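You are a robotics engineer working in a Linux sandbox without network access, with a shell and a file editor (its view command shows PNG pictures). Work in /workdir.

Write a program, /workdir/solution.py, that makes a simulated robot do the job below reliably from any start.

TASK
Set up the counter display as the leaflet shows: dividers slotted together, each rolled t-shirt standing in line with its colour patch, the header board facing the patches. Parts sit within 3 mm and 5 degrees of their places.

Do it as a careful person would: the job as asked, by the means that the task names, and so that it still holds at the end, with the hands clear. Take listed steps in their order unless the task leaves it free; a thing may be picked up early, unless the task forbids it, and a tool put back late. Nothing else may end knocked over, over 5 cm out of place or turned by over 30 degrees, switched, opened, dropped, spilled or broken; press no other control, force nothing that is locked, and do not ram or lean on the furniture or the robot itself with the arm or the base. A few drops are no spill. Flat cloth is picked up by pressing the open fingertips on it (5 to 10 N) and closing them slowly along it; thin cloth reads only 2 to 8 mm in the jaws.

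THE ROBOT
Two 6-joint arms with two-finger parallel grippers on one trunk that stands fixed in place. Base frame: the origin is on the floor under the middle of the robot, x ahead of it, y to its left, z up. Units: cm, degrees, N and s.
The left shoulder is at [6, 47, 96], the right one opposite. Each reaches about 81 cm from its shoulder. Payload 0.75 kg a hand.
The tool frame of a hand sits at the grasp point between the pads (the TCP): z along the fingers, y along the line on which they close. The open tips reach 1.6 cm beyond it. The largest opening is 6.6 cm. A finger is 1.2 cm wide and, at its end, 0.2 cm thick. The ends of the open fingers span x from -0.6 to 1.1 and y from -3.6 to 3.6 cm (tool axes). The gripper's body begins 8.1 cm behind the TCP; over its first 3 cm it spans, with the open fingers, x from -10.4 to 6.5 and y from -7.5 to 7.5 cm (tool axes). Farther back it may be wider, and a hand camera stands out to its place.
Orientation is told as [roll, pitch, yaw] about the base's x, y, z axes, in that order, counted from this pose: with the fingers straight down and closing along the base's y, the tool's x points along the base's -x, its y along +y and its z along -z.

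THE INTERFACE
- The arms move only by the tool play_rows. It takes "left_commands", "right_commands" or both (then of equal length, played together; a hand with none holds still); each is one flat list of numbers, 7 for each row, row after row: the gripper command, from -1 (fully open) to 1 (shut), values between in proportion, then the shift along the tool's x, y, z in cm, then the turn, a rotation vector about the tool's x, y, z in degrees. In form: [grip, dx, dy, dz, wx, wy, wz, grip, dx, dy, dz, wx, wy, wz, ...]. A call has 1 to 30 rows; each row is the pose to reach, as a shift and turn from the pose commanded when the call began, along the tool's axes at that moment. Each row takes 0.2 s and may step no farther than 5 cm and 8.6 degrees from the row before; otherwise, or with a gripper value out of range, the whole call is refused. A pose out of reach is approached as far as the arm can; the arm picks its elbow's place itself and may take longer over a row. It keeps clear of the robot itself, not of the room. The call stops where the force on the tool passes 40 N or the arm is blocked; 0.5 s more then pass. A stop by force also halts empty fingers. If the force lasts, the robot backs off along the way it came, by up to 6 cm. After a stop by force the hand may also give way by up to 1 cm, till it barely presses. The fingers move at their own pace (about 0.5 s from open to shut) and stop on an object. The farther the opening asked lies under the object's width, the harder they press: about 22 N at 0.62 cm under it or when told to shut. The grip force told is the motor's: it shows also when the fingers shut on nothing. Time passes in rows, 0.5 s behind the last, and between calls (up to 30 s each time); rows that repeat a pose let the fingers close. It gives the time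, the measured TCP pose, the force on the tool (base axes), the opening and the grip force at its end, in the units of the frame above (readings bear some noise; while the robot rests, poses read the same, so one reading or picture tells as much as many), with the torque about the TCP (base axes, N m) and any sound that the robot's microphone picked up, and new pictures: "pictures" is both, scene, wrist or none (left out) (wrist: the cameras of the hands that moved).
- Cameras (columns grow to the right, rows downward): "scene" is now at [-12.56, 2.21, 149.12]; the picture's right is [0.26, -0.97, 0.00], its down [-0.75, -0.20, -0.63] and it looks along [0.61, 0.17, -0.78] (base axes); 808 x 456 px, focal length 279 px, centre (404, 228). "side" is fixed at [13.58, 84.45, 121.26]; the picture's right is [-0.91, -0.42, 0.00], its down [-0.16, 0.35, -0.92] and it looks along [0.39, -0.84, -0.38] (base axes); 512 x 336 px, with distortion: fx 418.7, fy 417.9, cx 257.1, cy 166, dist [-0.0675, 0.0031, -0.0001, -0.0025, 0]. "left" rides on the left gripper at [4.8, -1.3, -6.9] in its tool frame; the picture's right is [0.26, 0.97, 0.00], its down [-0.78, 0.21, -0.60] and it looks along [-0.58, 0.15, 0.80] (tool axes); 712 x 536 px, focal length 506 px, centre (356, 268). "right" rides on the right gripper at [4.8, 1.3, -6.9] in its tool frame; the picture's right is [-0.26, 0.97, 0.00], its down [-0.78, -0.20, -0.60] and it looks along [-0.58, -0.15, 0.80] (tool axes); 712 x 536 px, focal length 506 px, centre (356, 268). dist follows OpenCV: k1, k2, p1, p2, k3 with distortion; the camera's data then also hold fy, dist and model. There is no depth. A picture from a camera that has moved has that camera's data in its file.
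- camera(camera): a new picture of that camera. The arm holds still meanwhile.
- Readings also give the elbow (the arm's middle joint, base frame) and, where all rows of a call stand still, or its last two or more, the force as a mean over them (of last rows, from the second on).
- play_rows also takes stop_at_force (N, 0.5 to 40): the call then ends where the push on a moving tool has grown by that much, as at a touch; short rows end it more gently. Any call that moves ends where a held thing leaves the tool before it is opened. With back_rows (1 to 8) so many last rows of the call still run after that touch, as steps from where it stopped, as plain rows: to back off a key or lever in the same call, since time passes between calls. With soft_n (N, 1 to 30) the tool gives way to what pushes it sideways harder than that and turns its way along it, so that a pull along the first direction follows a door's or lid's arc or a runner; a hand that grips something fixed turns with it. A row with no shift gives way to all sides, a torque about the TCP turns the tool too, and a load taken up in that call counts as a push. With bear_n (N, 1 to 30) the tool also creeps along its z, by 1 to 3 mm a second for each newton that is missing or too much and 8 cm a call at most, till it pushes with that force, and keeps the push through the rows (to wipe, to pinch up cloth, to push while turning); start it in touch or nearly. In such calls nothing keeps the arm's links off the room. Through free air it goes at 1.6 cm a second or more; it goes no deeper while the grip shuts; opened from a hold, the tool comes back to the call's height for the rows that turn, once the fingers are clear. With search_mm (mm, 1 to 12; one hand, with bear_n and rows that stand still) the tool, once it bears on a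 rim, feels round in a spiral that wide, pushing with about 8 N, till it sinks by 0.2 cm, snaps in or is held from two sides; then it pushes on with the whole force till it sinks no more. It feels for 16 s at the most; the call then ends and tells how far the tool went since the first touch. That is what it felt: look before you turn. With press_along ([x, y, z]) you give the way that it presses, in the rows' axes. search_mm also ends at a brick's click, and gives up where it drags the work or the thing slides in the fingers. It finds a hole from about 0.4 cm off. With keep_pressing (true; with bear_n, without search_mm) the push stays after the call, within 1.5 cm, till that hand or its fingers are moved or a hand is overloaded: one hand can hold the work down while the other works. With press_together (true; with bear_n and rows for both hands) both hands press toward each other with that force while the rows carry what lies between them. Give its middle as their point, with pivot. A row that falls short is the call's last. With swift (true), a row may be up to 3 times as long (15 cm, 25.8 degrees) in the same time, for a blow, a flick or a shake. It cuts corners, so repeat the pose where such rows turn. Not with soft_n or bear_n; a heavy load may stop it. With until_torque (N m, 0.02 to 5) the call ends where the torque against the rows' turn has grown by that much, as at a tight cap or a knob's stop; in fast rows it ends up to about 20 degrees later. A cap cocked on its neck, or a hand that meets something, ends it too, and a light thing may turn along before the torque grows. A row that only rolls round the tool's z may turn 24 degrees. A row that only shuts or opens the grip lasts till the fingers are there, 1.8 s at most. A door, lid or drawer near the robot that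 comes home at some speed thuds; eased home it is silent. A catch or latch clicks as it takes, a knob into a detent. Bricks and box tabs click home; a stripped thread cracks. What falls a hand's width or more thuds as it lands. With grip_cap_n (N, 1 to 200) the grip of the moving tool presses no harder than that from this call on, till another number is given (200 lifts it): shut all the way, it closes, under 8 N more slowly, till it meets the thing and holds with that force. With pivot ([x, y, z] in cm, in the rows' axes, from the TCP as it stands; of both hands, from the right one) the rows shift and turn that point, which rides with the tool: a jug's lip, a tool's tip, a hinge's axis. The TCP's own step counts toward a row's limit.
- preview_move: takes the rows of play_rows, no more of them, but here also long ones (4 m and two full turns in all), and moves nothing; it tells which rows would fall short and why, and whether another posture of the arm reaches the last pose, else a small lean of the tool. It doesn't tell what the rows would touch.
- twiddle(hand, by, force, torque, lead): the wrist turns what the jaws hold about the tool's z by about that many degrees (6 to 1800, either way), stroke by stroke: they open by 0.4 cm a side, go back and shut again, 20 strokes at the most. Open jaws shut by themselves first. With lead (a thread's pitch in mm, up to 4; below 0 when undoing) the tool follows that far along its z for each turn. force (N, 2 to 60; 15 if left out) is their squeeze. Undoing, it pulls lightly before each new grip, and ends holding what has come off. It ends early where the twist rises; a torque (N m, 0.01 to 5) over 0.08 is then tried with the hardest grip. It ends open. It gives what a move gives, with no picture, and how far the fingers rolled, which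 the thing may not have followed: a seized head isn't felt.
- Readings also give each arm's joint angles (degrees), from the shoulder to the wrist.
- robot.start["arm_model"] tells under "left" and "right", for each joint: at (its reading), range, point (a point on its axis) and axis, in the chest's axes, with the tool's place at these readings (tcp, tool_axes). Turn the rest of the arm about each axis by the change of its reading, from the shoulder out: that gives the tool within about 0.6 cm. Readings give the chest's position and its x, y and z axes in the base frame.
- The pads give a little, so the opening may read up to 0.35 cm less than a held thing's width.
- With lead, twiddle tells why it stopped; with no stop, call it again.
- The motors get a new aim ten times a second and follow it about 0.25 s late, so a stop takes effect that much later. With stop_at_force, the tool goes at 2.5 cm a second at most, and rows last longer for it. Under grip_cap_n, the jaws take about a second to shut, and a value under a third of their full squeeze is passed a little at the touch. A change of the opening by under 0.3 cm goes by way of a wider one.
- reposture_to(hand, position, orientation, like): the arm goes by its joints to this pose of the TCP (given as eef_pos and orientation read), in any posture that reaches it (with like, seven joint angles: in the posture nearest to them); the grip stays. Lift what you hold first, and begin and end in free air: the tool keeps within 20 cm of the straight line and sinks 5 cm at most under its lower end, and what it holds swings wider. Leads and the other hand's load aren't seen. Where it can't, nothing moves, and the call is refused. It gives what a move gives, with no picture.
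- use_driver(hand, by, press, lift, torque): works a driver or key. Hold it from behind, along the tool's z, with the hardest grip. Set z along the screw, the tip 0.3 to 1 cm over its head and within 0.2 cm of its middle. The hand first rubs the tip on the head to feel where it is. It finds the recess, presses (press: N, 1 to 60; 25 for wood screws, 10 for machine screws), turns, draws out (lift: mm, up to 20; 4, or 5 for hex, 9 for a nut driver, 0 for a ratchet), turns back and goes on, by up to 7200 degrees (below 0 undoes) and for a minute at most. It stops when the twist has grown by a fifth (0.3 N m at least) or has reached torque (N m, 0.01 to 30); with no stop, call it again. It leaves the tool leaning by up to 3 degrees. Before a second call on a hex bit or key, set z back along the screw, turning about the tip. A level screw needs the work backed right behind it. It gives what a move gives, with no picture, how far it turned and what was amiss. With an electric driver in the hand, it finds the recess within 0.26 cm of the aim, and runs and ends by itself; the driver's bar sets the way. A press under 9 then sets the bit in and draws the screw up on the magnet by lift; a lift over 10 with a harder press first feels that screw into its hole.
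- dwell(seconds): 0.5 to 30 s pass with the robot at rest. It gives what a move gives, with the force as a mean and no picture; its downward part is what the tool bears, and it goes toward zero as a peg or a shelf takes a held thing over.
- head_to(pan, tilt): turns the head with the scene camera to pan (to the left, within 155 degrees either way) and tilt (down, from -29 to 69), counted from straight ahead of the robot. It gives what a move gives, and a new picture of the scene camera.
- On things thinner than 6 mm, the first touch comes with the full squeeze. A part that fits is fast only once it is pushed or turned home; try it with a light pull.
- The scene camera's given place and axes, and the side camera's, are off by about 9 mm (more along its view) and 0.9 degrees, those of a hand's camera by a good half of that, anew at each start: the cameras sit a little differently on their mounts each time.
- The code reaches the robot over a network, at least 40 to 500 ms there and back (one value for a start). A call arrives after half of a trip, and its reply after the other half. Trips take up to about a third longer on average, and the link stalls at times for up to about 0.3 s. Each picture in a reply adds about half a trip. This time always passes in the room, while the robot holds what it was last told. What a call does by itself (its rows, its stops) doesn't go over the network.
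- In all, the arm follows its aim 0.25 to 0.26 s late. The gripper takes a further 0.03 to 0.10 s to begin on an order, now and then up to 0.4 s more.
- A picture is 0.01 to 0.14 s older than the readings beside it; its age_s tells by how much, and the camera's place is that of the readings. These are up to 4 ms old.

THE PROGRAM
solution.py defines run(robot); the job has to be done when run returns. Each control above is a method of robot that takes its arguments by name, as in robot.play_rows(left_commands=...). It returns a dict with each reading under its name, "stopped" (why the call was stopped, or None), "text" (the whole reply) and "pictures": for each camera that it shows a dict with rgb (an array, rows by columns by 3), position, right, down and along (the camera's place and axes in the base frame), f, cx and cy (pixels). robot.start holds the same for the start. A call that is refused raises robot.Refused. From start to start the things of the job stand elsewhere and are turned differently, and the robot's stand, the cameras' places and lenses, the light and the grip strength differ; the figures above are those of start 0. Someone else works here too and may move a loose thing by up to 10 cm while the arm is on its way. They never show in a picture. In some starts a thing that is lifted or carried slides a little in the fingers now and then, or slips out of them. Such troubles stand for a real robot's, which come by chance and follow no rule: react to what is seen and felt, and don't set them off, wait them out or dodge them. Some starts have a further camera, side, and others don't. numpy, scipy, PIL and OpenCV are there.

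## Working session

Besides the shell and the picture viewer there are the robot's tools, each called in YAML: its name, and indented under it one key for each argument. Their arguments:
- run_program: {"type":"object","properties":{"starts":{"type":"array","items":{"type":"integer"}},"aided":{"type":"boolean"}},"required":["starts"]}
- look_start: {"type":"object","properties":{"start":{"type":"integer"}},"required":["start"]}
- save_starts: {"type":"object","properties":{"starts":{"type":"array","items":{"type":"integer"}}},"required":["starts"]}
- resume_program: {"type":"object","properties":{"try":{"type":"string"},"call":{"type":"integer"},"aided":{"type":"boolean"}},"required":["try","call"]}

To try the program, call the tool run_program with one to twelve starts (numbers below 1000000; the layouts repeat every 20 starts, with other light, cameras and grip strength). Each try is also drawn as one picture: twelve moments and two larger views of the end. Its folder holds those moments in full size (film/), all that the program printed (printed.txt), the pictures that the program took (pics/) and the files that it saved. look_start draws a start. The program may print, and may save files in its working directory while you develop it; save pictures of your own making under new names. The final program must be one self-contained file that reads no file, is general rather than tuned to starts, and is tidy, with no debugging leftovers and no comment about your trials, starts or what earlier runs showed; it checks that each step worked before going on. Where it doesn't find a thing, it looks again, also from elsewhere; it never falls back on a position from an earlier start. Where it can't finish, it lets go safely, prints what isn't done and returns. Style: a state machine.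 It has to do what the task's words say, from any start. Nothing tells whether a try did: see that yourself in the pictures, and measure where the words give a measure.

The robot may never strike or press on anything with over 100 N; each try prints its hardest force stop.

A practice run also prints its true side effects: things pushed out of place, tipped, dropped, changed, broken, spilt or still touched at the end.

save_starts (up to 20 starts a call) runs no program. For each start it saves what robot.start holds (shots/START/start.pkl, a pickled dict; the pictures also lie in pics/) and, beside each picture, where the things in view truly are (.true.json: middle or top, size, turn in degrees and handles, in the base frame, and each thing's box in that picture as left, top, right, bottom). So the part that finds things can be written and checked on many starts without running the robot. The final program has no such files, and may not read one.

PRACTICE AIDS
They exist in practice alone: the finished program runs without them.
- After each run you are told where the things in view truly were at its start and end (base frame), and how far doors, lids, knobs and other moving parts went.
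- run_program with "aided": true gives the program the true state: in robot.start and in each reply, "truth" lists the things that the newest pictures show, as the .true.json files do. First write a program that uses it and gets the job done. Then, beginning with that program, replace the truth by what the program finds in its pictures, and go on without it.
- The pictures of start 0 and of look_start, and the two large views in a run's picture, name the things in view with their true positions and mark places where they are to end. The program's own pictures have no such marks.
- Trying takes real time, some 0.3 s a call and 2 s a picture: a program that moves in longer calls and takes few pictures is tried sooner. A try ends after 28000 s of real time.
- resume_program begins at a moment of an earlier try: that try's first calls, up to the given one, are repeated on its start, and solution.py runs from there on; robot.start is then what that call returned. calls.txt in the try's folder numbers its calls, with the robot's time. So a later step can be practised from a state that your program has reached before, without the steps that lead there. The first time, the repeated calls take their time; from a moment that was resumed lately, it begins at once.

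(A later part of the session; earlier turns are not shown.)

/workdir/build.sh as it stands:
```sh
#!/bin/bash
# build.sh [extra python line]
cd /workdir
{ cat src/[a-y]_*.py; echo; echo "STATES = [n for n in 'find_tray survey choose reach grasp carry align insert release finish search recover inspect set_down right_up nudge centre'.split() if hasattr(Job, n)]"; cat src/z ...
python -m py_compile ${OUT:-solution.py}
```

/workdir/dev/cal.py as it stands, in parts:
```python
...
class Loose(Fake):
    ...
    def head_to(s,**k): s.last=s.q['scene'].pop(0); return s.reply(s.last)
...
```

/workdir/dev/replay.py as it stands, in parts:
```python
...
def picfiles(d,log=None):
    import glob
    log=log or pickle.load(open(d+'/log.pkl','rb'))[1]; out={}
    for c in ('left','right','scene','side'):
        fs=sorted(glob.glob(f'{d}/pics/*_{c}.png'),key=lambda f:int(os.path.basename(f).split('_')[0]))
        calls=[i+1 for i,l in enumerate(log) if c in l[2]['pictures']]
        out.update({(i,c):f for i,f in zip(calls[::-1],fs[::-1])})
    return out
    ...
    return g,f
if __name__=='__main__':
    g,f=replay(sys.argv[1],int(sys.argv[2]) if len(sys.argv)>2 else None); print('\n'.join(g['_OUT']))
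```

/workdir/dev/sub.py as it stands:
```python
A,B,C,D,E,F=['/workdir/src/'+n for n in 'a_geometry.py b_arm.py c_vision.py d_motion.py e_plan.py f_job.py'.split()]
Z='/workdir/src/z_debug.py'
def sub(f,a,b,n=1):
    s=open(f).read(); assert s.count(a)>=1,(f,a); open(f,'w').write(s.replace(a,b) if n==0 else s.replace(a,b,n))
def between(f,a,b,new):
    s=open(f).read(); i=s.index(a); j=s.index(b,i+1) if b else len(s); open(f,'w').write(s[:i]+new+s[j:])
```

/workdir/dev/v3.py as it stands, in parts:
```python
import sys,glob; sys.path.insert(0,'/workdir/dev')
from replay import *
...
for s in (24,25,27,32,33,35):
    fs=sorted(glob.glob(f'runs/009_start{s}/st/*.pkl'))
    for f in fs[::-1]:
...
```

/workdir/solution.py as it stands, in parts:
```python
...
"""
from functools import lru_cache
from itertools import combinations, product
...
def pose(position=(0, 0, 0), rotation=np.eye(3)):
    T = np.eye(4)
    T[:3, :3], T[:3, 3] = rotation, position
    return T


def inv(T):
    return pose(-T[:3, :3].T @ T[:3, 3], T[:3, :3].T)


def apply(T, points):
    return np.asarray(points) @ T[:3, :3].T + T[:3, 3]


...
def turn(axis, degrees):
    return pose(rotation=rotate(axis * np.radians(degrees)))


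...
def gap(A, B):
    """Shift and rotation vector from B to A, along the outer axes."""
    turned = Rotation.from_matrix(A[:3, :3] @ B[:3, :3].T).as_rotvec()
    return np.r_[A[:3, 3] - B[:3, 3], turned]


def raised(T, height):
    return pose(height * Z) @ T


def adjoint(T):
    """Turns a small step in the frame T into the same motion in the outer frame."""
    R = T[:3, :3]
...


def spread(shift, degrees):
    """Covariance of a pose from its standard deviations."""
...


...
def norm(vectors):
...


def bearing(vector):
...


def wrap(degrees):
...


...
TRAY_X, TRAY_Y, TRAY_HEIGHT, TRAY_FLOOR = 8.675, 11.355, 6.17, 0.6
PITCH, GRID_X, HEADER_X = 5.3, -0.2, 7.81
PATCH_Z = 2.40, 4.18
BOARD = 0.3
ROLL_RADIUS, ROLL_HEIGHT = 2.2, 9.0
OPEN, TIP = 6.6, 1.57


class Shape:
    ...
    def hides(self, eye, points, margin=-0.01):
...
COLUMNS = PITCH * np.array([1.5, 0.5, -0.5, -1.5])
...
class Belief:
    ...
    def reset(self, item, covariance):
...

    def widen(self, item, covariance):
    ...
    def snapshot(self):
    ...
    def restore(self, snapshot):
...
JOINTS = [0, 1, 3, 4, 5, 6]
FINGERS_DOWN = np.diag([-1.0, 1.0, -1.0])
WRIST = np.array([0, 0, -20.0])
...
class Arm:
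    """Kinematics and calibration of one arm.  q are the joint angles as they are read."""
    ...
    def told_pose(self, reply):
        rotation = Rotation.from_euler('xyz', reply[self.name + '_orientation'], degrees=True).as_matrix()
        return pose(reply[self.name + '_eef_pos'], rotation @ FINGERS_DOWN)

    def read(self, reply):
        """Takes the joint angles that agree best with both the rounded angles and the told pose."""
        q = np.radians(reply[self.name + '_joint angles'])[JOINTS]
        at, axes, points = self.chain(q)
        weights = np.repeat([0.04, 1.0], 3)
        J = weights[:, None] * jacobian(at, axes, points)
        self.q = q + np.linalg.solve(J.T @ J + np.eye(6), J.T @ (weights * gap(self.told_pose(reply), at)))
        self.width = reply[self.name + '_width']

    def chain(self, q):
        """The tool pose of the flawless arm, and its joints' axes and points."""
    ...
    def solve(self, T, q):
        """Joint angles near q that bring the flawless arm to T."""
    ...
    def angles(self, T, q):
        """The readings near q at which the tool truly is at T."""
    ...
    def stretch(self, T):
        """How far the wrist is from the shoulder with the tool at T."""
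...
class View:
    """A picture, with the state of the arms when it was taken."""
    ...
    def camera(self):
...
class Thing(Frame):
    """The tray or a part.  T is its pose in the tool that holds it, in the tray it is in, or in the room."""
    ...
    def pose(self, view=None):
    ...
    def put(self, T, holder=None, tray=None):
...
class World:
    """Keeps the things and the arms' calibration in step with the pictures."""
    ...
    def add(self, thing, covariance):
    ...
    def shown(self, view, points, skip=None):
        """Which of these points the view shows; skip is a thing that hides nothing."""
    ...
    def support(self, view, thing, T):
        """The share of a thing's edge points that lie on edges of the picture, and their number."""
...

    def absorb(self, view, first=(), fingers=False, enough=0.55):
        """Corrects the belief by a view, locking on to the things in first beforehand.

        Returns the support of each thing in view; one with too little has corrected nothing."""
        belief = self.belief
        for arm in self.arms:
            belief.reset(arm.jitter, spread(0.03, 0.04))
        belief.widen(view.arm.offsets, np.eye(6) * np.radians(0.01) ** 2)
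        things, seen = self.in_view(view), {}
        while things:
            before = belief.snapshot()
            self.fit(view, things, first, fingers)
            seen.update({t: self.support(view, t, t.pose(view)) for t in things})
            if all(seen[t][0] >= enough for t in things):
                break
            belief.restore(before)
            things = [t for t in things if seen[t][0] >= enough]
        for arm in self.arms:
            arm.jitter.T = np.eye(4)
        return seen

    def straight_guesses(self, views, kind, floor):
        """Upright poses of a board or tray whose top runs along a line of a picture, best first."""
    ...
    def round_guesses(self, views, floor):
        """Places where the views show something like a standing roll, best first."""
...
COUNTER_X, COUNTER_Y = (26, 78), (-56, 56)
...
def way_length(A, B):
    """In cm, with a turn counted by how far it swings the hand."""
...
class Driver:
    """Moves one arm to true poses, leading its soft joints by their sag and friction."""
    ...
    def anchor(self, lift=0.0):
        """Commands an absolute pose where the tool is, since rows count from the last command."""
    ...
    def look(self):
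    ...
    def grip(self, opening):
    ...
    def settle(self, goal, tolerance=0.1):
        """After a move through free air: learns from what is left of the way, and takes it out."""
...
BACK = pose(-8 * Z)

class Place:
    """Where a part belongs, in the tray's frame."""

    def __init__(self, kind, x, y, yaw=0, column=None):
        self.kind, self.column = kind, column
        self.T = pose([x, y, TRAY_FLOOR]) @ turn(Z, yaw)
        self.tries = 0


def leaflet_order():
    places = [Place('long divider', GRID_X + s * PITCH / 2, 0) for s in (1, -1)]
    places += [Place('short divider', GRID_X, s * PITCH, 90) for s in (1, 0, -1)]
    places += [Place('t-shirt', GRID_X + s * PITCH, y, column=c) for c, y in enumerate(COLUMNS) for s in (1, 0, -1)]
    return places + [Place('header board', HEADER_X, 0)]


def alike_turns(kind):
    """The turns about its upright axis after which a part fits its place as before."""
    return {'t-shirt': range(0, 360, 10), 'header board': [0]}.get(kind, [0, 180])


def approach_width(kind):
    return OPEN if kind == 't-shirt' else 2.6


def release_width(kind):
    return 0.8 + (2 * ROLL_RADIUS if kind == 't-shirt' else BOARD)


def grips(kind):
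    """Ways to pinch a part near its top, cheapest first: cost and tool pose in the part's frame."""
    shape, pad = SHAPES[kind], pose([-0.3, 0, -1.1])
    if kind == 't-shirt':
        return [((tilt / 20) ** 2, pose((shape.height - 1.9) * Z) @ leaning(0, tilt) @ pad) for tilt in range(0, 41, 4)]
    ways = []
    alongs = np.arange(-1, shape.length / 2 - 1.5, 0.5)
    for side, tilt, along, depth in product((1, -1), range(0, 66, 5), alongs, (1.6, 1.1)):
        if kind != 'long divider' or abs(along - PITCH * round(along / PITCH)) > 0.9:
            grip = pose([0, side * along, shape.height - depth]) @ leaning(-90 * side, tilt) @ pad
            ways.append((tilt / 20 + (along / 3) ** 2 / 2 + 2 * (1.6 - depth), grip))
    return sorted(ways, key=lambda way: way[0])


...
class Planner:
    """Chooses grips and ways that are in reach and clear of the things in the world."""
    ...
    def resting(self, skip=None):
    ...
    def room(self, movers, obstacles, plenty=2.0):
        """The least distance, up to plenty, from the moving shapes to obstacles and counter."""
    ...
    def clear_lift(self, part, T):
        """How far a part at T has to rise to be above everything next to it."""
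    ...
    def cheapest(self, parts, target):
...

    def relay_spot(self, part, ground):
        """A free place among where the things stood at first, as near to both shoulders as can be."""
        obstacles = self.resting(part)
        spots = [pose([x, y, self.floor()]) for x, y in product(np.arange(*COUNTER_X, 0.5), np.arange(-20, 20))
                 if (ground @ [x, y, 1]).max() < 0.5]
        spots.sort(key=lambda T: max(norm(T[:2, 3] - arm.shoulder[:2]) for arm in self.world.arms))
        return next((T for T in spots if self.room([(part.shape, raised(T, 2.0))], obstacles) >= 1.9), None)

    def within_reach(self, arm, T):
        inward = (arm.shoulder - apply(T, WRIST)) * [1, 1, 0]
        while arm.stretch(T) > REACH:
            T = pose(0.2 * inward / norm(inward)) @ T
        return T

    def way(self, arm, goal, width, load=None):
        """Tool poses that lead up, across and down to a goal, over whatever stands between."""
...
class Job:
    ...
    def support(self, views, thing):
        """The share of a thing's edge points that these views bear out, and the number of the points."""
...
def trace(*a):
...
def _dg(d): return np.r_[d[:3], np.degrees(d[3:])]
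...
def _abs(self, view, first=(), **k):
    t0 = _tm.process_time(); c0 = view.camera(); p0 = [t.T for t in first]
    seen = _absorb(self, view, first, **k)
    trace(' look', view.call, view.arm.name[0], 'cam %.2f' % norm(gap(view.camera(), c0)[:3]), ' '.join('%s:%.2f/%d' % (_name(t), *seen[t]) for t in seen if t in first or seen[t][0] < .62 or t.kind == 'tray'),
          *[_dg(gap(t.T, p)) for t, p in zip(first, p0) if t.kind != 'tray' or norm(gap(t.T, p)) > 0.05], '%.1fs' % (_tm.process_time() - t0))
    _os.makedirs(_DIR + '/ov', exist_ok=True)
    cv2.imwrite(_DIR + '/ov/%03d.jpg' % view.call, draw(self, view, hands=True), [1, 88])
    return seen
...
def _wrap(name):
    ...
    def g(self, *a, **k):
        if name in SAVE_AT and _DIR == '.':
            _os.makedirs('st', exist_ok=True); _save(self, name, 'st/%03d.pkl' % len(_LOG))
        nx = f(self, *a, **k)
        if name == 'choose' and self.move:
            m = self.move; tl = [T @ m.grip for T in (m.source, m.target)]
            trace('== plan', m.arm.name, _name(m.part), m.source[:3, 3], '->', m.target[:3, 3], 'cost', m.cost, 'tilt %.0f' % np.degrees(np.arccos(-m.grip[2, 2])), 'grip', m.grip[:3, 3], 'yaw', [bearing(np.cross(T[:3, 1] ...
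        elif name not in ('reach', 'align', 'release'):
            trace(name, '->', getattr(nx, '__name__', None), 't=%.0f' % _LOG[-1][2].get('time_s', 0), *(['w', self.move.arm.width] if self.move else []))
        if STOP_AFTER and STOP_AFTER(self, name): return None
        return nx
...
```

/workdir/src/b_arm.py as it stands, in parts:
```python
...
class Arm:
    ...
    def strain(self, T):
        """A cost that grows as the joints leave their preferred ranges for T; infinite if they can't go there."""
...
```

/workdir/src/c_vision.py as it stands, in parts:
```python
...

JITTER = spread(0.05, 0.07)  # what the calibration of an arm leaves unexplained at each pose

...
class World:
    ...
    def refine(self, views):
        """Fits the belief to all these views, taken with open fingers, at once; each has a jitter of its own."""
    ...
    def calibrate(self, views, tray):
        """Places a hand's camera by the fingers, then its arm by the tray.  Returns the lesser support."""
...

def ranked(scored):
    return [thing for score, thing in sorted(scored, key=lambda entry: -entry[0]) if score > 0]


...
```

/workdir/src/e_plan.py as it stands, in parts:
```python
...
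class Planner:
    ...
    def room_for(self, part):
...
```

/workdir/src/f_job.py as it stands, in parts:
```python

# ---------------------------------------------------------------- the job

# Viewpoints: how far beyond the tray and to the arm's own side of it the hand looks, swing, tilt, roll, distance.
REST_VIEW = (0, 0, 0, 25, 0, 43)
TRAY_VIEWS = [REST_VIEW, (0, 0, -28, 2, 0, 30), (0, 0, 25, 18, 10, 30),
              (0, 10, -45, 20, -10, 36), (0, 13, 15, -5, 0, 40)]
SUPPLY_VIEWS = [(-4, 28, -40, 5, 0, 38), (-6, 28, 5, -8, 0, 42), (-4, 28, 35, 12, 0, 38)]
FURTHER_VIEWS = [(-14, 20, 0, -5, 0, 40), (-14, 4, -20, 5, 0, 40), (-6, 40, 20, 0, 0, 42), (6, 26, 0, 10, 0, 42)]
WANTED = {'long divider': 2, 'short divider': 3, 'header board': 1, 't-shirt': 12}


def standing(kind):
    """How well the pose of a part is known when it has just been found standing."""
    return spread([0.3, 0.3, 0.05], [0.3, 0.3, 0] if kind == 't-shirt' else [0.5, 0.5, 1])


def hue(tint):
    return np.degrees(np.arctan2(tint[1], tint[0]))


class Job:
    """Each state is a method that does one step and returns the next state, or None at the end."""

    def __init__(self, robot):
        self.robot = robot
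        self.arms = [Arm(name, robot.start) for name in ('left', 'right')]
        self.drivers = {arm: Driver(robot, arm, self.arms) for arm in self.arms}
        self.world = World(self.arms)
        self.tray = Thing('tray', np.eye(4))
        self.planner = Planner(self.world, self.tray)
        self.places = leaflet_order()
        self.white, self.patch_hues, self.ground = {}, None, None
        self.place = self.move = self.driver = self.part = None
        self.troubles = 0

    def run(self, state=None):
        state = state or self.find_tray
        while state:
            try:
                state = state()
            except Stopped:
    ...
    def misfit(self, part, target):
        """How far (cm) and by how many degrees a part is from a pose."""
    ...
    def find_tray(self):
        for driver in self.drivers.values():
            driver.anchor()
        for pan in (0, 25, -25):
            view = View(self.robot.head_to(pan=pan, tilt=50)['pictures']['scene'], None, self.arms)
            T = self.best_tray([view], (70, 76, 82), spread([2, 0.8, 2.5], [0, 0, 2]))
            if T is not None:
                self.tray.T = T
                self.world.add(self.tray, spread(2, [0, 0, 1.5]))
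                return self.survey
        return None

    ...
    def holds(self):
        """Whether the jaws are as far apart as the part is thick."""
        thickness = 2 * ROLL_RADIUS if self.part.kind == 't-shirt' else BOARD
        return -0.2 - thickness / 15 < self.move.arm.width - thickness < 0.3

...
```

```bash
cd /workdir; python - <<'EOF'
import sys; sys.path.insert(0,'dev')
from sub import *
between(E,'class Place:','def alike_turns','''class Place:
    """Where a part belongs, in the tray's frame."""

    def __init__(self, kind, x, y, yaw=0, column=None):
        self.kind, self.column = kind, column
        self.T = pose([x, y, TRAY_FLOOR]) @ turn(Z, yaw)
        self.setbacks = 0

    def __str__(self):
        return '%s at (%.1f, %.1f) in the tray' % (self.kind, *self.T[:2, 3])


def leaflet():
    """The leaflet's steps, each as a list of places."""
    return [[Place('long divider', GRID_X + s * PITCH / 2, 0) for s in (1, -1)],
            [Place('short divider', GRID_X, s * PITCH, 90) for s in (1, 0, -1)],
            [Place('t-shirt', GRID_X + s * PITCH, y, column=c) for c, y in enumerate(COLUMNS) for s in (1, 0, -1)],
            [Place('header board', HEADER_X, 0)]]


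''')
sub(E,'''def approach_width(kind):''','''def misfit(part, target):
    """How far (cm) and by how many degrees a part is from a pose."""
    T, middle = part.pose(), part.shape.height / 2 * Z
    if part.kind == 't-shirt':
        angle = np.arccos(min(abs(T[:3, 2] @ target[:3, 2]), 1))
    else:
        angle = min(norm(gap(T, target @ turn(Z, a))[3:]) for a in alike_turns(part.kind))
    return norm(apply(T, middle) - apply(target, middle)), np.degrees(angle)


def thickness(kind):
    return 2 * ROLL_RADIUS if kind == 't-shirt' else BOARD


def approach_width(kind):''')
sub(E,"    return 0.8 + (2 * ROLL_RADIUS if kind == 't-shirt' else BOARD)","    return thickness(kind) + 0.8")
sub(E,'''    def relay_spot(''','''    def allows(self, arm, part, target):
        """Whether an arm can set down at target the part that it holds, as it now sits in the fingers."""
        tool = target @ inv(part.T)
        hand = self.hand(arm, tool, release_width(part.kind))
        return arm.strain(tool) < np.inf and self.room(hand, self.resting(), 1.0) > -0.2

    def relay_spot(''')
open('/workdir/src/f_scout.py','w').write('''

# ---------------------------------------------------------------- finding things

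def standing(kind):
    """How well the pose of a part is known when it has just been found standing."""
    return spread([0.3, 0.3, 0.05], [0.3, 0.3, 0] if kind == 't-shirt' else [0.5, 0.5, 1])


def hue(tint):
    return np.degrees(np.arctan2(tint[1], tint[0]))


class Scout:
    """Finds the tray and the parts in pictures, and matches the rolls to the tray's patches."""

    def __init__(self, world, planner, places):
        self.world, self.planner, self.tray, self.places = world, planner, planner.tray, places
        self.white, self.patch_hues = {}, None

    def missing(self):
        """How many parts of each kind and column have not been found."""
        wanted, found = (Counter((item.kind, item.column) for item in items) for items in (self.places, self.world.things))
        return wanted - found

    def tint(self, views, points, skip=None):
        """The median colour of these points in the views, against each camera's white."""
        tints = np.vstack([view.tints(points[self.world.shown(view, points, skip)]) - self.white.get(view.arm, 0)
                           for view in views])
        return np.median(tints, axis=0) if len(tints) else np.zeros(2)

    def learn_colours(self, views):
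        """Reads the label on the tray's front: the white between the patches, then the patches."""
        def label(ys, half_width):
            grid = product(ys, np.linspace(-half_width, half_width, 3), (-0.4, 0, 0.4))
            return apply(self.tray.T, [(-TRAY_X - 0.05, y + dy, np.mean(PATCH_Z) + dz) for y, dy, dz in grid])
        self.white = {}
        for arm in self.world.arms:
            self.white[arm] = self.tint([v for v in views if v.arm is arm], label(PITCH * np.arange(-1, 2), 0.3))
        self.patch_hues = np.array([hue(self.tint(views, label([y], 1.3))) for y in COLUMNS])

    def column_of(self, views, roll):
        """The column whose patch has this roll's colour; None if it has none of them."""
        top = apply(roll.pose(), np.vstack([roll.shape.ring[::4] * r for r in (0.7, 1.4)]) + (ROLL_HEIGHT + 0.05) * Z)
        tint = self.tint(views, top, roll)
        misses = np.abs(wrap(self.patch_hues - hue(tint)))
        return int(misses.argmin()) if norm(tint) > 0.08 and misses.min() < 35 else None

    def candidates(self, views, kind):
        """The likeliest parts of a kind that stand where nothing else is known to, with their scores."""
        world, floor, tried = self.world, self.planner.floor(), []
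        count = sum(n for (k, _), n in self.missing().items() if k == kind)
        guesses = world.round_guesses(views, floor) if kind == 't-shirt' else world.straight_guesses(views, kind, floor)
        for part in guesses:
            if len(tried) > 6 + 2 * count:
                return
            if all(norm(part.T[:2, 3] - spot) > 0.7 for spot in tried) and self.planner.room_for(part) > -0.1:
                tried.append(part.T[:2, 3])
                yield world.settle(views, part, standing(kind)), part

    def detect(self, views):
        """Adds the missing parts that these views show; each one found tells what it hides."""
        world, known = self.world, 0
        while len(world.things) > known:
            known = len(world.things)
            kinds = sorted({kind for kind, _ in self.missing()})
            for part in ranked([c for kind in kinds for c in self.candidates(views, kind)]):
                if part.kind == 't-shirt':
                    part.column = self.column_of(views, part)
                if (part.kind, part.column) in self.missing() and self.planner.room_for(part) > 0:
                    share, count = world.support(views, part)
                    trace('found', part.kind, part.T[:3, 3], bearing(part.T[:3, 0]), share, count, part.column)
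                    if share > 0.65 and count > 60:
                        world.add(part, standing(part.kind))

    def locate_tray(self, views, floors, doubt):
        """Puts the tray, with what it holds, where these views show it.  Returns whether they do."""
        world, things = self.world, self.world.things
        world.things = [t for t in things if t is not self.tray and not t.tray]
        trays = [tray for floor in floors for tray in world.straight_guesses(views, 'tray', floor)[:6 // len(floors)]]
        trays = ranked([(world.settle(views, tray, doubt), tray) for tray in trays])
        trays = [tray for tray in trays if world.support(views, tray)[0] > 0.65]
        world.things = things
        if trays:
            self.tray.T = trays[0].T
        return bool(trays)
''')
import os; os.remove(F)
open('/workdir/src/g_job.py','w').write('''

# ---------------------------------------------------------------- the job

# Viewpoints: how far beyond the tray and to the arm's own side of it the hand looks, swing, tilt, roll, distance.
REST_VIEW = (0, 0, 0, 25, 0, 43)
TRAY_VIEWS = [REST_VIEW, (0, 0, -28, 2, 0, 30), (0, 0, 25, 18, 10, 30),
              (0, 10, -45, 20, -10, 36), (0, 13, 15, -5, 0, 40)]
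SUPPLY_VIEWS = [(-4, 28, -40, 5, 0, 38), (-6, 28, 5, -8, 0, 42), (-4, 28, 35, 12, 0, 38)]
FURTHER_VIEWS = [(-14, 20, 0, -5, 0, 40), (-14, 4, -20, 5, 0, 40), (-6, 40, 20, 0, 0, 42), (6, 26, 0, 10, 0, 42)]

PATIENCE = 5  # setbacks at one place before the job is given up
NUDGED = spread([0.08, 0.08, 0], [0, 0, 0.25])
ENTRY = TRAY_HEIGHT - TRAY_FLOOR
# The way down into the tray: height of the part's foot over its place, pace and sway.
ROLL_STAGES = [(ENTRY - 1.2, 0.4, 0), (-0.1, 0.6, 0)]
BOARD_STAGES = [(ENTRY - 0.9, 0.075, 0.17), (ENTRY - 2.4, 0.15, 0.12), (1.5, 0.18, 0.12), (-0.05, 0.18, 0.12)]


class Job:
    """Each state is a method that does one step, checks it, and returns the next state.

    find_tray -> survey -> choose -> reach -> grasp -> carry -> align -> insert -> seat -> release -> choose ...
    After each of the leaflet's steps comes inspect, and at the end finish -> report.
    A step that fails leads to recover, search or put_back.
    """

    def __init__(self, robot):
        self.robot = robot
        self.arms = [Arm(name, robot.start) for name in ('left', 'right')]
        self.drivers = {arm: Driver(robot, arm, self.arms) for arm in self.arms}
        self.world, self.tray = World(self.arms), Thing('tray', np.eye(4))
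        self.world.add(self.tray, spread(2, [0, 0, 1.5]))
        self.first_belief = self.world.belief.snapshot()
        self.steps = leaflet()
        self.places = sum(self.steps, [])
        self.planner = Planner(self.world, self.tray)
        self.scout = Scout(self.world, self.planner, self.places)
        self.place = self.places[0]
        self.ground = self.move = self.arm = self.driver = self.part = None

    def run(self, state=None):
        state = state or self.find_tray
        while state:
            try:
                state = state()
            except (Stopped, self.robot.Refused) as why:
                hopeless = state == self.finish or self.place.setbacks > PATIENCE + 2
                state = self.setback(why, self.report if hopeless else self.recover)

    # ---- helpers

    def setback(self, why, state):
        print('%s: %s' % (self.place, why))
        trace('SETBACK', self.place, why)
        self.place.setbacks += 1
        return state

    def exhausted(self):
        return self.place.setbacks > PATIENCE

    def other(self, arm):
        return next(a for a in self.arms if a is not arm)

    def load(self, arm):
        return next((t for t in self.world.things if t.holder is arm), None)

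    def holds(self):
        """Whether the jaws are as far apart as the part is thick."""
        width = thickness(self.part.kind)
        return -0.2 - width / 15 < self.arm.width - width < 0.3

    def fits(self, part, place, tolerance=None):
        """Whether a part is in a place.  A margin is kept, which shrinks with each setback."""
        if (part.kind, part.column) != (place.kind, place.column):
            return False
        distance, angle = misfit(part, self.tray.T @ place.T)
        return max(distance / 0.3, angle / 5) < (tolerance or 0.75 + 0.1 * place.setbacks)

    def empty(self, places, tolerance=None):
        return [place for place in places if not any(self.fits(t, place, tolerance) for t in self.world.things)]

    def target(self):
        return self.tray.T @ self.aim if self.into_tray else self.aim

    def over_target(self, height):
        return raised(self.target(), height) @ inv(self.part.T)

    def lag(self, height):
        """By how much the higher end of the held part stands above this height over its target."""
        miss = gap(self.part.pose(), raised(self.target(), height))
        return miss[2] + norm(miss[3:5]) * self.part.shape.length / 2

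    def travel(self, arm, goal, picture=False):
        driver = self.drivers[arm]
        return driver.move(*self.planner.way(arm, goal, max(arm.width, driver.opening), self.load(arm)), picture=picture)

    def viewpoint(self, arm, ahead, aside, *view):
        return self.planner.viewpoint(arm, self.tray.T[:3, 3] + [ahead, arm.side * aside, 6], *view)

    def look_from(self, arm, view):
        return self.travel(arm, self.viewpoint(arm, *view), picture=True)

    def rest(self, arm):
        """Takes an arm out of the way, to where its camera overlooks the tray."""
        goal = self.viewpoint(arm, *REST_VIEW)
        if way_length(arm.tool(), goal) > 3:
            self.travel(arm, goal)
        if self.drivers[arm].opening < OPEN and not self.load(arm):
            self.drivers[arm].grip(OPEN)

    def tour(self, viewpoints):
        """Looks with each free hand, follows the tray, and forgets the parts that aren't where they were."""
        world, views = self.world, []
        for arm in self.arms:
            self.rest(arm)
        for arm in [a for a in self.arms if not self.load(a)]:
            for viewpoint in viewpoints:
                views.append(self.look_from(arm, viewpoint))
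                world.belief.widen(self.tray, NUDGED)
                if not shows(world.absorb(views[-1], world.things), self.tray) and viewpoint in TRAY_VIEWS:
                    if self.scout.locate_tray(views[-1:], [self.planner.floor()], spread([0.5, 0.5, 0], [0, 0, 2])):
                        world.belief.reset(self.tray, 6 * NUDGED)
                        world.absorb(views[-1], [self.tray])
            self.rest(arm)
        for part in [t for t in world.things if not t.holder and any(t.kind == step[0].kind for step in self.steps)]:
            share, count = world.support(views, part)
            trace('check', part.kind, part.pose()[:3, 3], share, count)
            if share < 0.45 and count > 100:
                world.things.remove(part)
        return views

    def watch(self, *slides):
        """The free hand looks for the held part, allowing for larger and larger slides in the fingers.

        Returns whether both the part and the tray are seen."""
        world, part = self.world, self.part
        view, before = self.drivers[self.other(self.arm)].look(), world.belief.snapshot()
        about_pads = adjoint(inv(part.T) @ pose(PADS))
        for slide in slides:
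            doubt = about_pads @ spread([0.2 * slide, 0.02, 0.2 * slide], [0.3, 2 * slide, 0.3]) @ about_pads.T
            if part.kind == 't-shirt':
                doubt[5] = doubt[:, 5] = 0
            world.belief.widen(part, doubt)
            world.belief.widen(self.tray, NUDGED)
            seen = world.absorb(view, [self.tray, part])
            if shows(seen, self.tray) and shows(seen, part):
                return True
            world.belief.restore(before)
            if seen.get(part, (0, 0))[1] < 60:
                break
        return False

    def let_go(self, tray):
        """Opens the fingers a little and draws them back.  Returns the hand's view from there."""
        part, driver = self.part, self.driver
        part.put(part.pose(), tray=tray)
        self.world.belief.reset(part, spread(0.15, [1, 1, 0 if part.kind == 't-shirt' else 1]))
        driver.grip(release_width(part.kind))
        driver.move(self.arm.tool() @ pose(-3.5 * Z), pace=0.8)
        driver.opening = approach_width(part.kind)
        return driver.move(self.arm.tool() @ pose(-5.5 * Z), picture=True)

    # ---- states: finding the things

    def find_tray(self):
        """Finds the tray roughly with the head's camera."""
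        if self.exhausted():
            return self.report
        self.world.belief.restore(self.first_belief)
        del self.world.things[1:]
        for driver in self.drivers.values():
            driver.anchor()
        for pan in (0, 25, -25):
            view = View(self.robot.head_to(pan=pan, tilt=50)['pictures']['scene'], None, self.arms)
            if self.scout.locate_tray([view], (70, 76, 82), spread([2, 0.8, 2.5], [0, 0, 2])):
                return self.survey
        for arm in self.arms:
            self.drivers[arm].move(pose(5 * arm.side * Y) @ arm.tool())
        return self.setback('the tray is not in sight', self.find_tray)

    def survey(self):
        """Calibrates each arm on the tray and finds the parts."""
        world, views, supply = self.world, [], []
        for arm in self.arms:
            self.rest(arm)
        for arm in self.arms:
            views += [self.look_from(arm, viewpoint) for viewpoint in TRAY_VIEWS]
            if world.calibrate(views[-len(TRAY_VIEWS):], self.tray) < 0.6:
                self.rest(arm)
                return self.setback('the %s hand does not make out the tray' % arm.name, self.find_tray)
            for viewpoint in SUPPLY_VIEWS:
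                views.append(self.look_from(arm, viewpoint))
                world.absorb(views[-1], [self.tray], enough=0.68)
            supply += views[-len(SUPPLY_VIEWS):]
            self.rest(arm)
        self.scout.learn_colours(views)
        self.scout.detect(supply)
        world.belief.reset(self.tray, spread(0, 0))
        for arm in self.arms:
            arm.doubt(world.belief, 2.0)
        world.refine(views)
        self.ground = ConvexHull(np.vstack([apply(t.T, t.shape.corners)[:, :2] for t in world.things])).equations
        return self.search if self.scout.missing() else self.choose

    def search(self):
        """Looks the whole counter over for what is missing or has been moved."""
        if not self.exhausted():
            self.scout.detect(self.tour(TRAY_VIEWS[:3] + SUPPLY_VIEWS + FURTHER_VIEWS))
        if self.part and self.part.holder:
            return self.carry
        if self.scout.missing() and not self.exhausted():
            return self.setback('not all parts are found', self.search)
        return self.choose

    # ---- states: moving one part

    def choose(self):
        """Picks the next place, and the part, arm and grip for it.  What sits wrongly in the tray comes first."""
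        if self.exhausted():
            return self.finish
        step = self.steps[0]
        empty = self.empty(step)
        if not empty:
            return self.inspect
        loose = [t for t in self.world.things if t.kind == step[0].kind and not any(self.fits(t, p) for p in step)]
        parts = [t for t in loose if t.tray][:1]
        if parts:
            self.place = min((p for p in empty if p.column == parts[0].column), key=lambda p: norm(gap(p.T, parts[0].T)[:3]))
            self.setback('it is %.2f cm and %.1f degrees off' % misfit(parts[0], self.tray.T @ self.place.T), None)
        else:
            self.place = empty[0]
            parts = [t for t in loose if t.column == self.place.column]
        if not parts:
            return self.search
        move = self.planner.cheapest(parts, self.tray.T @ self.place.T)
        self.into_tray = move is not None
        if not move and self.place.kind == 't-shirt':
            move = self.planner.relay(parts, self.ground)
        if not move:
            return self.setback('there is no way to bring it there', self.search)
        self.move, self.part, self.arm, self.driver = move, move.part, move.arm, self.drivers[move.arm]
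        self.aim = inv(self.tray.T) @ move.target if self.into_tray else move.target
        self.grip = inv(self.part.pose()) @ move.source @ move.grip
        return self.reach

    def reach(self):
        """Brings the hand near the part, and checks that the part and those around it are still there."""
        part = self.part
        self.rest(self.other(self.arm))
        self.driver.opening = approach_width(part.kind)
        view = self.travel(self.arm, part.pose() @ self.grip @ BACK, picture=True)
        self.world.belief.widen(part, 0.2 * standing(part.kind))
        seen = self.world.absorb(view, [part])
        if not shows(seen, part) or any(share < 0.25 and count > 60 for t, (share, count) in seen.items() if not t.tray):
            return self.setback('a part is not where it was', self.search)
        return self.grasp

    def grasp(self):
        """Pinches the part and lifts it clear of its neighbours."""
        part, driver = self.part, self.driver
        goal = part.pose() @ self.grip
        self.move.source = goal @ inv(self.move.grip)
        lift = self.planner.clear_lift(part, self.move.source)
        driver.move(goal, pace=1.2)
        if not driver.settle(goal, 0.22 if part.kind == 't-shirt' else 0.15):
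            return self.setback('the hand does not get to the part', self.recover)
        driver.grip(0)
        if not self.holds():
            return self.setback('the fingers have missed the part', self.recover)
        part.put(self.move.source, holder=self.arm)
        part.T = pose(-Y * apply(part.T, inv(part.T)[:3, 3] * Z)[1]) @ part.T
        self.world.belief.reset(part, spread(0.05, [0.6, 0.6, 0 if part.kind == 't-shirt' else 0.6]))
        driver.move(raised(goal, lift), pace=1.2)
        return self.carry

    def carry(self):
        if not self.holds():
            return self.setback('the part has slipped out', self.recover)
        if self.exhausted():
            return self.put_back
        if not self.planner.allows(self.arm, self.part, self.target()):
            return self.setback('this grip no longer suits the place', self.put_back)
        self.hover = self.planner.clear_lift(self.part, self.target())
        self.travel(self.arm, self.over_target(self.hover))
        return self.align

    def align(self):
        """Measures how the part sits in the fingers, and brings it just over its opening."""
        if not self.holds():
            return self.carry
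        if not self.watch(2, 6, 12):
            return self.setback('the part is not seen over the tray', self.search)
        self.world.absorb(self.driver.look(), [self.tray, self.part])
        if not self.planner.allows(self.arm, self.part, self.target()):
            return self.carry
        goal = self.over_target(ENTRY * self.into_tray + 0.6)
        self.driver.move(goal, pace=0.8)
        if self.into_tray and not self.driver.settle(goal, 0.18 if self.part.kind == 't-shirt' else 0.1):
            self.driver.move(self.over_target(self.hover), pace=0.8)
            return self.setback('the part does not get over its place', self.carry)
        return self.insert

    def insert(self):
        """Lowers the part in stages, and backs out if it catches."""
        stages = ROLL_STAGES if self.part.kind == 't-shirt' else BOARD_STAGES
        for height, pace, sway in stages if self.into_tray else [(-0.1, 0.3, 0)]:
            self.driver.move(self.over_target(height), pace=pace, sway=sway)
            if not self.holds():
                return self.carry
            seen = self.watch(1, 5)
            lag = self.lag(height)
            trace('down', height, seen, 'lag', lag, 'part', _dg(gap(self.part.pose(), raised(self.target(), height))), 'tray', self.tray.T[:3, 3], bearing(self.tray.T[:3, 0]), 'w', self.arm.width)
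            if lag > 0.7:
                self.driver.move(self.over_target(height + lag), self.over_target(self.hover), pace=0.3, sway=0.12)
                return self.setback('the part catches on its way in', self.carry)
        return self.seat if self.into_tray else self.release

    def seat(self):
        """Pushes a board home, or sets a roll down anew till it is in the middle of its cell."""
        shift = np.zeros(3)
        for tolerance in (0.12, 0.13, 0.15, 0.18):
            miss = gap(self.part.pose(), self.target())[:3] * [1, 1, 0]
            trace('seat', miss, self.lag(0))
            if self.part.kind == 't-shirt' and norm(miss) > tolerance:
                shift -= 0.4 * miss
                self.driver.move(*[pose(shift) @ self.over_target(height) for height in (1.2, -0.1)], pace=0.5)
            elif self.part.kind != 't-shirt' and self.lag(0) > 0.1 + tolerance:
                self.driver.move(self.over_target(-0.3), pace=0.05, sway=0.1)
                self.watch(1)
        return self.release

    def release(self):
        """Lets go, and measures with both hands' cameras where the part has ended up."""
        world, part = self.world, self.part
        views = [self.let_go(self.tray if self.into_tray else None), self.drivers[self.other(self.arm)].look()]
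        world.belief.widen(self.tray, NUDGED)
        seen = [shows(world.absorb(view, [self.tray, part]), part) for view in views[::-1]]
        trace('placed', part.kind, seen, misfit(part, self.target()), _dg(gap(part.pose(), self.target())))
        return self.choose if any(seen) else self.setback('the part is not seen where it was set down', self.search)

    def inspect(self):
        """Measures the parts of one of the leaflet's steps again, since each may have nudged the others."""
        step = self.steps[0]
        for part in self.world.things:
            if part.kind == step[0].kind:
                self.world.belief.widen(part, spread(0.08, [0.4, 0.4, 0 if part.kind == 't-shirt' else 0.4]))
        self.tour(TRAY_VIEWS[:3])
        trace('inspected', [min(misfit(t, self.tray.T @ p.T) for t in self.world.things) for p in step])
        if not self.empty(step):
            self.steps.pop(0)
        return self.choose if self.steps else self.finish

    # ---- states: when something has gone wrong, and the end

    def recover(self):
        """Gets the hand clear after a stop or a miss, and goes on with the part if it still has it."""
        if self.ground is None:
            return self.find_tray
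        part, arm = self.part, self.arm
        if part and part.holder and self.holds():
            self.driver.move(raised(arm.tool(), self.planner.clear_lift(part, part.pose())), pace=0.5)
            return self.carry
        if part and part.holder:
            self.lose(part)
        if part and arm.tool()[2, 3] < self.planner.floor() + 20:
            self.driver.grip(approach_width(part.kind))
            self.driver.move(arm.tool() @ BACK, pace=1.0)
        return self.search

    def lose(self, part):
        """A dropped part is first looked for in the place or the stand that it was over."""
        ends = ((self.target(), self.tray if self.into_tray else None), (self.move.source, None))
        for T, tray in ends:
            if norm(gap(part.pose(), T)[:2]) < 1.5:
                part.put(T, tray=tray)
                self.world.belief.reset(part, standing(part.kind))
                return
        part.put(part.pose())
        self.world.things.remove(part)

    def put_back(self):
        """Sets the held part down where it came from."""
        part, source = self.part, self.move.source
        over = raised(source, self.planner.clear_lift(part, source)) @ inv(part.T)
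        self.travel(self.arm, over)
        self.driver.settle(over, 0.1)
        self.driver.move(source @ inv(part.T), pace=0.2, sway=0.1)
        self.let_go(self.tray if source[2, 3] > self.planner.floor() + 0.3 else None)
        return self.choose

    def finish(self):
        for arm in self.arms:
            self.rest(arm)
        return self.report

    def report(self):
        for place in self.empty(self.places, tolerance=1):
            print('Not done:', place)
        return None


def run(robot):
    Job(robot).run()
''')
sub(A,'from functools import','from collections import Counter\nfrom functools import')
sub(A,'OPEN, TIP = 6.6, 1.57','OPEN, TIP = 6.6, 1.57\nPADS = np.array([0.3, 0, 1.1])  # where the fingers pinch, in the tool frame')
sub(E,"pose([-0.3, 0, -1.1])","pose(-PADS)")
between(E,'    def relay_spot(','    def within_reach(','''    def relay(self, parts, ground):
        """A move to a free spot near both shoulders, within the ground that the things covered at first."""
        spots = [pose([x, y, self.floor()]) for x, y in product(np.arange(*COUNTER_X, 0.5), np.arange(-20, 20))
                 if (ground @ [x, y, 1]).max() < 0.5]
        spots.sort(key=lambda T: max(norm(T[:2, 3] - arm.shoulder[:2]) for arm in self.world.arms))
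        obstacles = self.resting()
        free = next((T for T in spots if self.room([(parts[0].shape, raised(T, 2.0))], obstacles) >= 1.9), None)
        return None if free is None else self.cheapest(parts, free)

''')
sub(C,'def ranked(','''def shows(seen, thing):
    """Whether what World.absorb has returned confirms a thing."""
    return seen.get(thing, (0, 0))[0] >= ENOUGH


def ranked(''')
sub(C,'enough=0.55','enough=ENOUGH')
sub(C,'JITTER = spread','ENOUGH = 0.55  # the share of its edges that have to be found for a thing to count as seen\nJITTER = spread')
s=open('dev/sub.py').read().replace("A,B,C,D,E,F=","A,B,C,D,E,F,G=").replace("f_job.py","f_scout.py g_job.py"); open('dev/sub.py','w').write(s)
s=open('build.sh').read().replace("release finish search recover inspect set_down right_up nudge centre","seat release finish search recover inspect put_back report"); open('build.sh','w').write(s)
sub(Z,"if name == 'choose' and self.move:","if name == 'choose' and getattr(nx, '__name__', '') == 'reach':")
sub(Z,"'str', [m.arm.stretch(T) for T in tl])","'str', [m.arm.stretch(T) for T in tl], 'q', *[' '.join('%.0f' % a for a in np.degrees(m.arm.angles(T, m.arm.zero))[1:5]) + ';' for T in tl])")
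sub(Z,"for t in seen if t in first or seen[t][0] < .62","for t in seen if (t in first and len(first) < 4) or seen[t][0] < .62")
sub(Z,"for t, p in zip(first, p0) if t.kind != 'tray' or norm(gap(t.T, p)) > 0.05]","for t, p in zip(first, p0) if (t.kind != 'tray' and len(first) < 4) or norm(gap(t.T, p)) > 0.05]")
sub(Z,"elif name not in ('reach', 'align', 'release'):","elif name not in ('reach', 'align', 'release', 'insert', 'seat', 'grasp'):")
EOF
./build.sh && echo ok
cat > dev/kin.py <<'EOF'
"""Runs the job on a flawless kinematic robot, without pictures, from the survey of a recorded run."""
import sys,glob,time; sys.path.insert(0,'/workdir/dev')
from replay import *
from scipy.spatial.transform import Rotation
def sim(d,tweak=None,quiet=False):
    g=load(); G=type('G',(),g)
    start=pickle.load(open(d+'/log.pkl','rb'))[0]
    f=sorted(glob.glob(d+'/st/*.pkl'))[0]
    src=open(d+'/solution.py').read(); og=load(src=d+'/solution.py'); old,_=og['_load'](f,None)
    class R:
        class Refused(Exception): pass
        def __init__(s):
            s.start=start; s.a={n:g['Arm'](n,start) for n in ('left','right')}; s.cmd={n:a.chain(a.q)[0] for n,a in s.a.items()}; s.t=0; s.qs=[]; s.w={'left':6.6,'right':6.6}
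        def rep(s):
            r={'stopped':None,'time_s':s.t,'pictures':{n:start['pictures'][n] for n in s.a}}
            for n,a in s.a.items():
                T=a.chain(a.q)[0]; r[n+'_eef_pos']=T[:3,3]; r[n+'_orientation']=Rotation.from_matrix(T[:3,:3]@g['FINGERS_DOWN']).as_euler('xyz',degrees=True)
                r[n+'_joint angles']=np.insert(np.degrees(a.q),2,0); r[n+'_width']=s.w[n]
            return r
        def play_rows(s,pictures=None,**k):
            (n,rows),=k.items(); n=n.split('_')[0]; a=s.a[n]; rows=np.reshape(rows,(-1,7)); assert len(rows)<=30
            dd=np.diff(np.vstack([np.zeros(7),rows]),axis=0); assert np.linalg.norm(dd[:,1:4],axis=1).max()<5 and np.linalg.norm(dd[:,4:],axis=1).max()<8.6
            for r in rows:
                T=s.cmd[n]@g['step'](np.r_[r[1:4],np.radians(r[4:])]); q=a.solve(T,a.q); s.qs.append(np.r_[np.degrees(q),np.degrees(np.abs(q-a.q).max()),np.linalg.norm(g['gap'](T,a.chain(q)[0])),len(g['_LOG'])]); a.q=q
            s.cmd[n]=T; s.t+=0.2*len(rows)+0.8; s.w[n]=max((1-r[0])*3.3,g['thickness'](job.part.kind)-0.1 if job.part else 0); return s.rep()
    r=R(); job=g['Job'](g['_Rec'](r))
    g['Driver'].lead=lambda s,q,h:s.arm.chain(q)[0]
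    g['World'].absorb=lambda s,v,first=(),**k:{t:(1,200) for t in s.things}
    g['World'].support=lambda s,v,t:(1,200)
    for a,o in zip(job.arms,old.arms): a.base.T,a.offsets.angles,a.mount.T=o.base.T,o.offsets.angles,o.mount.T; job.drivers[a].command=r.cmd[a.name]
    job.tray.T=old.tray.T; job.ground=old.ground
    for o in old.world.things[1:]:
        t=g['Thing'](o.kind,o.T); t.column=o.column; job.world.add(t,g['standing'](t.kind))
    if tweak: tweak(g,job)
    t0=time.process_time(); job.run(job.choose); q=np.array(r.qs)
    if not quiet: print('\n'.join(l[:200] for l in g['_OUT'] if '== plan' in l or 'SETB' in l))
    print(d,'left',len(job.empty(job.places,1)),'moves',sum('== plan' in l for l in g['_OUT']),'t %.0f cpu %.0f'%(r.t,time.process_time()-t0),'\n min',q.min(0)[:6].round(),'at',q[q.argmin(0)[:6],-1],'\n max',q.max(0)[:8].round(1),'at',q[q.argmax(0)[:8],-1],flush=True)
    return g,job
if __name__=='__main__':
    for d in sys.argv[1:]: sim('runs/'+d,quiet=len(sys.argv)>2)
EOF
python dev/kin.py 009_start26
```

```text
ok
  0 == plan left lo [43.09 32.84 75.13] -> [53.38 3.88 75.82] cost 3.08 tilt 30 grip [-0.00 1.29 5.10] yaw [-89.95 -89.85] str [36.71 56.49] q 25 117 49 42; 56 54 33 53;
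 22 == plan left lo [58.70 32.88 75.17] -> [48.08 3.86 75.82] cost 12.33 tilt 45 grip [-0.00 7.57 5.49] yaw [-89.81 -89.85] str [52.78 46.60] q 51 70 51 70; 40 91 67 42;
 53 == plan left sh [48.30 32.85 75.16] -> [50.72 9.17 75.82] cost 1.81 tilt 5 grip [0.00 0.20 5.12] yaw [-89.92 0.15] str [43.63 56.98] q 30 99 11 45; 54 51 0 67;
 75 == plan left sh [53.50 32.86 75.18] -> [50.73 3.87 75.82] cost 2.78 tilt 20 grip [-0.00 0.41 5.14] yaw [-89.83 0.15] str [47.57 57.17] q 37 88 29 50; 56 50 -13 58;
 98 == plan left sh [37.85 32.82 75.15] -> [50.75 -1.43 75.82] cost 4.66 tilt 25 grip [-0.00 4.69 5.12] yaw [-89.87 0.15] str [31.50 57.31] q 17 129 44 38; 57 49 -20 58;
131 == plan right t-0 [61.03 -29.17 75.20] -> [38.00 0.00 75.22] cost 0.21 tilt 4 grip [0.22 0.00 8.22] yaw [-0.00 60.00] str [57.13 56.53] q 52 50 -5 74; 51 53 -3 72;
146 == plan left t-0 [38.00 -0.00 75.12] -> [56.01 11.83 75.82] cost 0.78 tilt 12 grip [0.06 0.00 8.24] yaw [-50.00 -29.85] str [52.59 56.94] q 42 71 2 52; 51 51 2 62;
163 == plan right t-0 [61.01 -21.40 75.18] -> [38.00 0.00 75.22] cost 0.44 tilt 12 grip [0.06 0.00 8.24] yaw [30.00 60.00] str [57.06 53.59] q 53 50 -3 65; 44 67 -2 57;
179 == plan left t-0 [38.00 -0.00 75.12] -> [50.71 11.82 75.82] cost 0.22 tilt 8 grip [0.14 0.00 8.23] yaw [-50.00 -29.85] str [54.06 54.21] q 45 65 2 59; 44 64 2 60;
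196 == plan right t-0 [60.99 -13.61 75.21] -> [45.41 11.81 75.82] cost 6.50 tilt 40 grip [-0.48 0.00 8.14] yaw [70.00 50.15] str [54.55 57.96] q 51 62 37 45; 59 45 -12 37;
213 == plan left t-1 [40.98 -13.66 75.23] -> [56.03 6.53 75.82] cost 4.44 tilt 32 grip [-0.33 0.00 8.19] yaw [-60.00 -79.85] str [58.61 56.14] q 60 40 3 44; 52 55 33 50;
230 == plan right t-1 [61.06 -36.98 75.20] -> [50.73 6.52 75.82] cost 5.57 tilt 40 grip [-0.48 0.00 8.14] yaw [60.00 40.15] str [48.17 57.03] q 39 86 46 46; 56 50 -18 35;
249 == plan right t-1 [51.04 -29.21 75.20] -> [45.43 6.51 75.82] cost 3.83 tilt 32 grip [-0.33 0.00 8.19] yaw [70.00 40.15] str [42.04 56.44] q 27 103 40 40; 53 53 -16 43;
266 == plan right t-2 [51.05 -37.00 75.20] -> [56.04 1.23 75.82] cost 5.48 tilt 36 grip [-0.40 0.00 8.17] yaw [60.00 50.15] str [38.86 57.75] q 24 111 50 38; 58 46 3 41;
283 == plan right t-2 [41.04 -29.23 75.21] -> [50.74 1.22 75.82] cost 3.53 tilt 28 grip [-0.25 0.00 8.21] yaw [80.00 50.15] str [34.66 56.68] q 16 121 39 38; 53 52 -2 47;
299 == plan right t-2 [41.06 -37.03 75.19] -> [45.44 1.21 75.82] cost 2.43 tilt 24 grip [-0.17 0.00 8.23] yaw [-40.00 50.15] str [33.12 54.64] q 13 125 -40 39; 47 62 -4 47;
318 == plan right t-3 [50.97 -13.64 75.22] -> [56.05 -4.07 75.82] cost 3.13 tilt 32 grip [-0.33 0.00 8.19] yaw [0.00 50.15] str [48.16 55.57] q 37 86 -39 39; 51 58 5 40;
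334 == plan right t-3 [51.01 -21.42 75.21] -> [50.75 -4.08 75.82] cost 2.04 tilt 24 grip [-0.17 0.00 8.23] yaw [-10.00 50.15] str [46.20 54.34] q 32 92 -29 42; 46 63 0 46;
351 == plan right t-3 [41.03 -21.43 75.21] -> [45.45 -4.09 75.82] cost 2.24 tilt 20 grip [-0.09 0.00 8.24] yaw [-10.00 50.15] str [39.56 52.08] q 21 109 -29 40; 41 72 -2 46;
377 == plan left he [63.87 32.89 75.23] -> [58.74 3.89 75.82] cost 6.84 tilt 55 grip [-0.00 4.23 15.78] yaw [-89.67 -89.85] str [58.02 57.14] q 56 45 58 85; 53 50 61 60;
runs/009_start26 left 0 moves 20 t 1135 cpu 90 
 min [ -16.  -16.   30.  -40.   25. -120.] at [ 22. 377. 377. 301. 249. 100.] 
 max [ 62.7  60.1 128.6  66.8 102.6  90.   14.    0. ] at [402. 215. 100.  37. 374. 301. 104. 184.]
```

```bash
cd /workdir; (python dev/kin.py 009_start24 009_start29 009_start34 > tmp/k1.txt 2>&1 &) ; python dev/kin.py 009_start27 009_start25 009_start35 > tmp/k2.txt 2>&1; sleep 20; cat tmp/k1.txt tmp/k2.txt
```

```text
runs/009_start24 left 0 moves 20 t 1128 cpu 139 
 min [ -16.  -14.   20.  -37.   25. -117.] at [374. 374. 374. 317. 266.   3.] 
 max [ 62.4  65.6 127.6  70.  109.4  70.9  14.    0. ] at [ 48. 376. 284. 392. 374. 349. 374. 151.]
runs/009_start29 left 0 moves 20 t 1132 cpu 133 
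 min [ -16.  -15.   20.  -37.   26. -116.] at [378. 377. 377. 301. 266.   3.] 
 max [ 61.4  65.9 124.9  71.  109.2  99.3  14.9   0. ] at [ 47. 379. 301. 395. 377. 301. 377.  53.]
runs/009_start34 left 0 moves 20 t 1123 cpu 126 
 min [ -16.  -13.   17.  -20.   32. -118.] at [373. 373. 373. 115. 283.   3.] 
 max [ 62.2  67.8 125.1  71.3 110.3  64.1  19.2   0. ] at [399. 375. 284. 391. 373. 119. 373.  53.]
runs/009_start27 left 0 moves 20 t 1131 cpu 136 
 min [ -15.  -14.   22.  -28.   26. -122.] at [375. 375. 376. 317. 266.   3.] 
 max [ 62.3  66.5 122.8  70.3 109.7  74.2  15.6   0. ] at [401. 377. 300. 393. 375. 350. 375. 179.]
runs/009_start25 left 0 moves 20 t 1136 cpu 135 
 min [ -15.  -16.   20.  -37.   26. -115.] at [377. 377. 378. 301. 266.   3.] 
 max [ 64.   65.9 124.9  68.2 109.   94.2  14.1   0. ] at [403. 379. 301. 395. 377. 301. 377. 196.]
runs/009_start35 left 0 moves 20 t 1127 cpu 134 
 min [ -15.  -17.   12.  -32.   27. -121.] at [374. 374. 375. 317. 266.   3.] 
 max [ 63.7  65.6 125.3  65.1 109.3  65.   16.    0. ] at [125. 375.  77. 392. 374. 317. 374. 151.]
```

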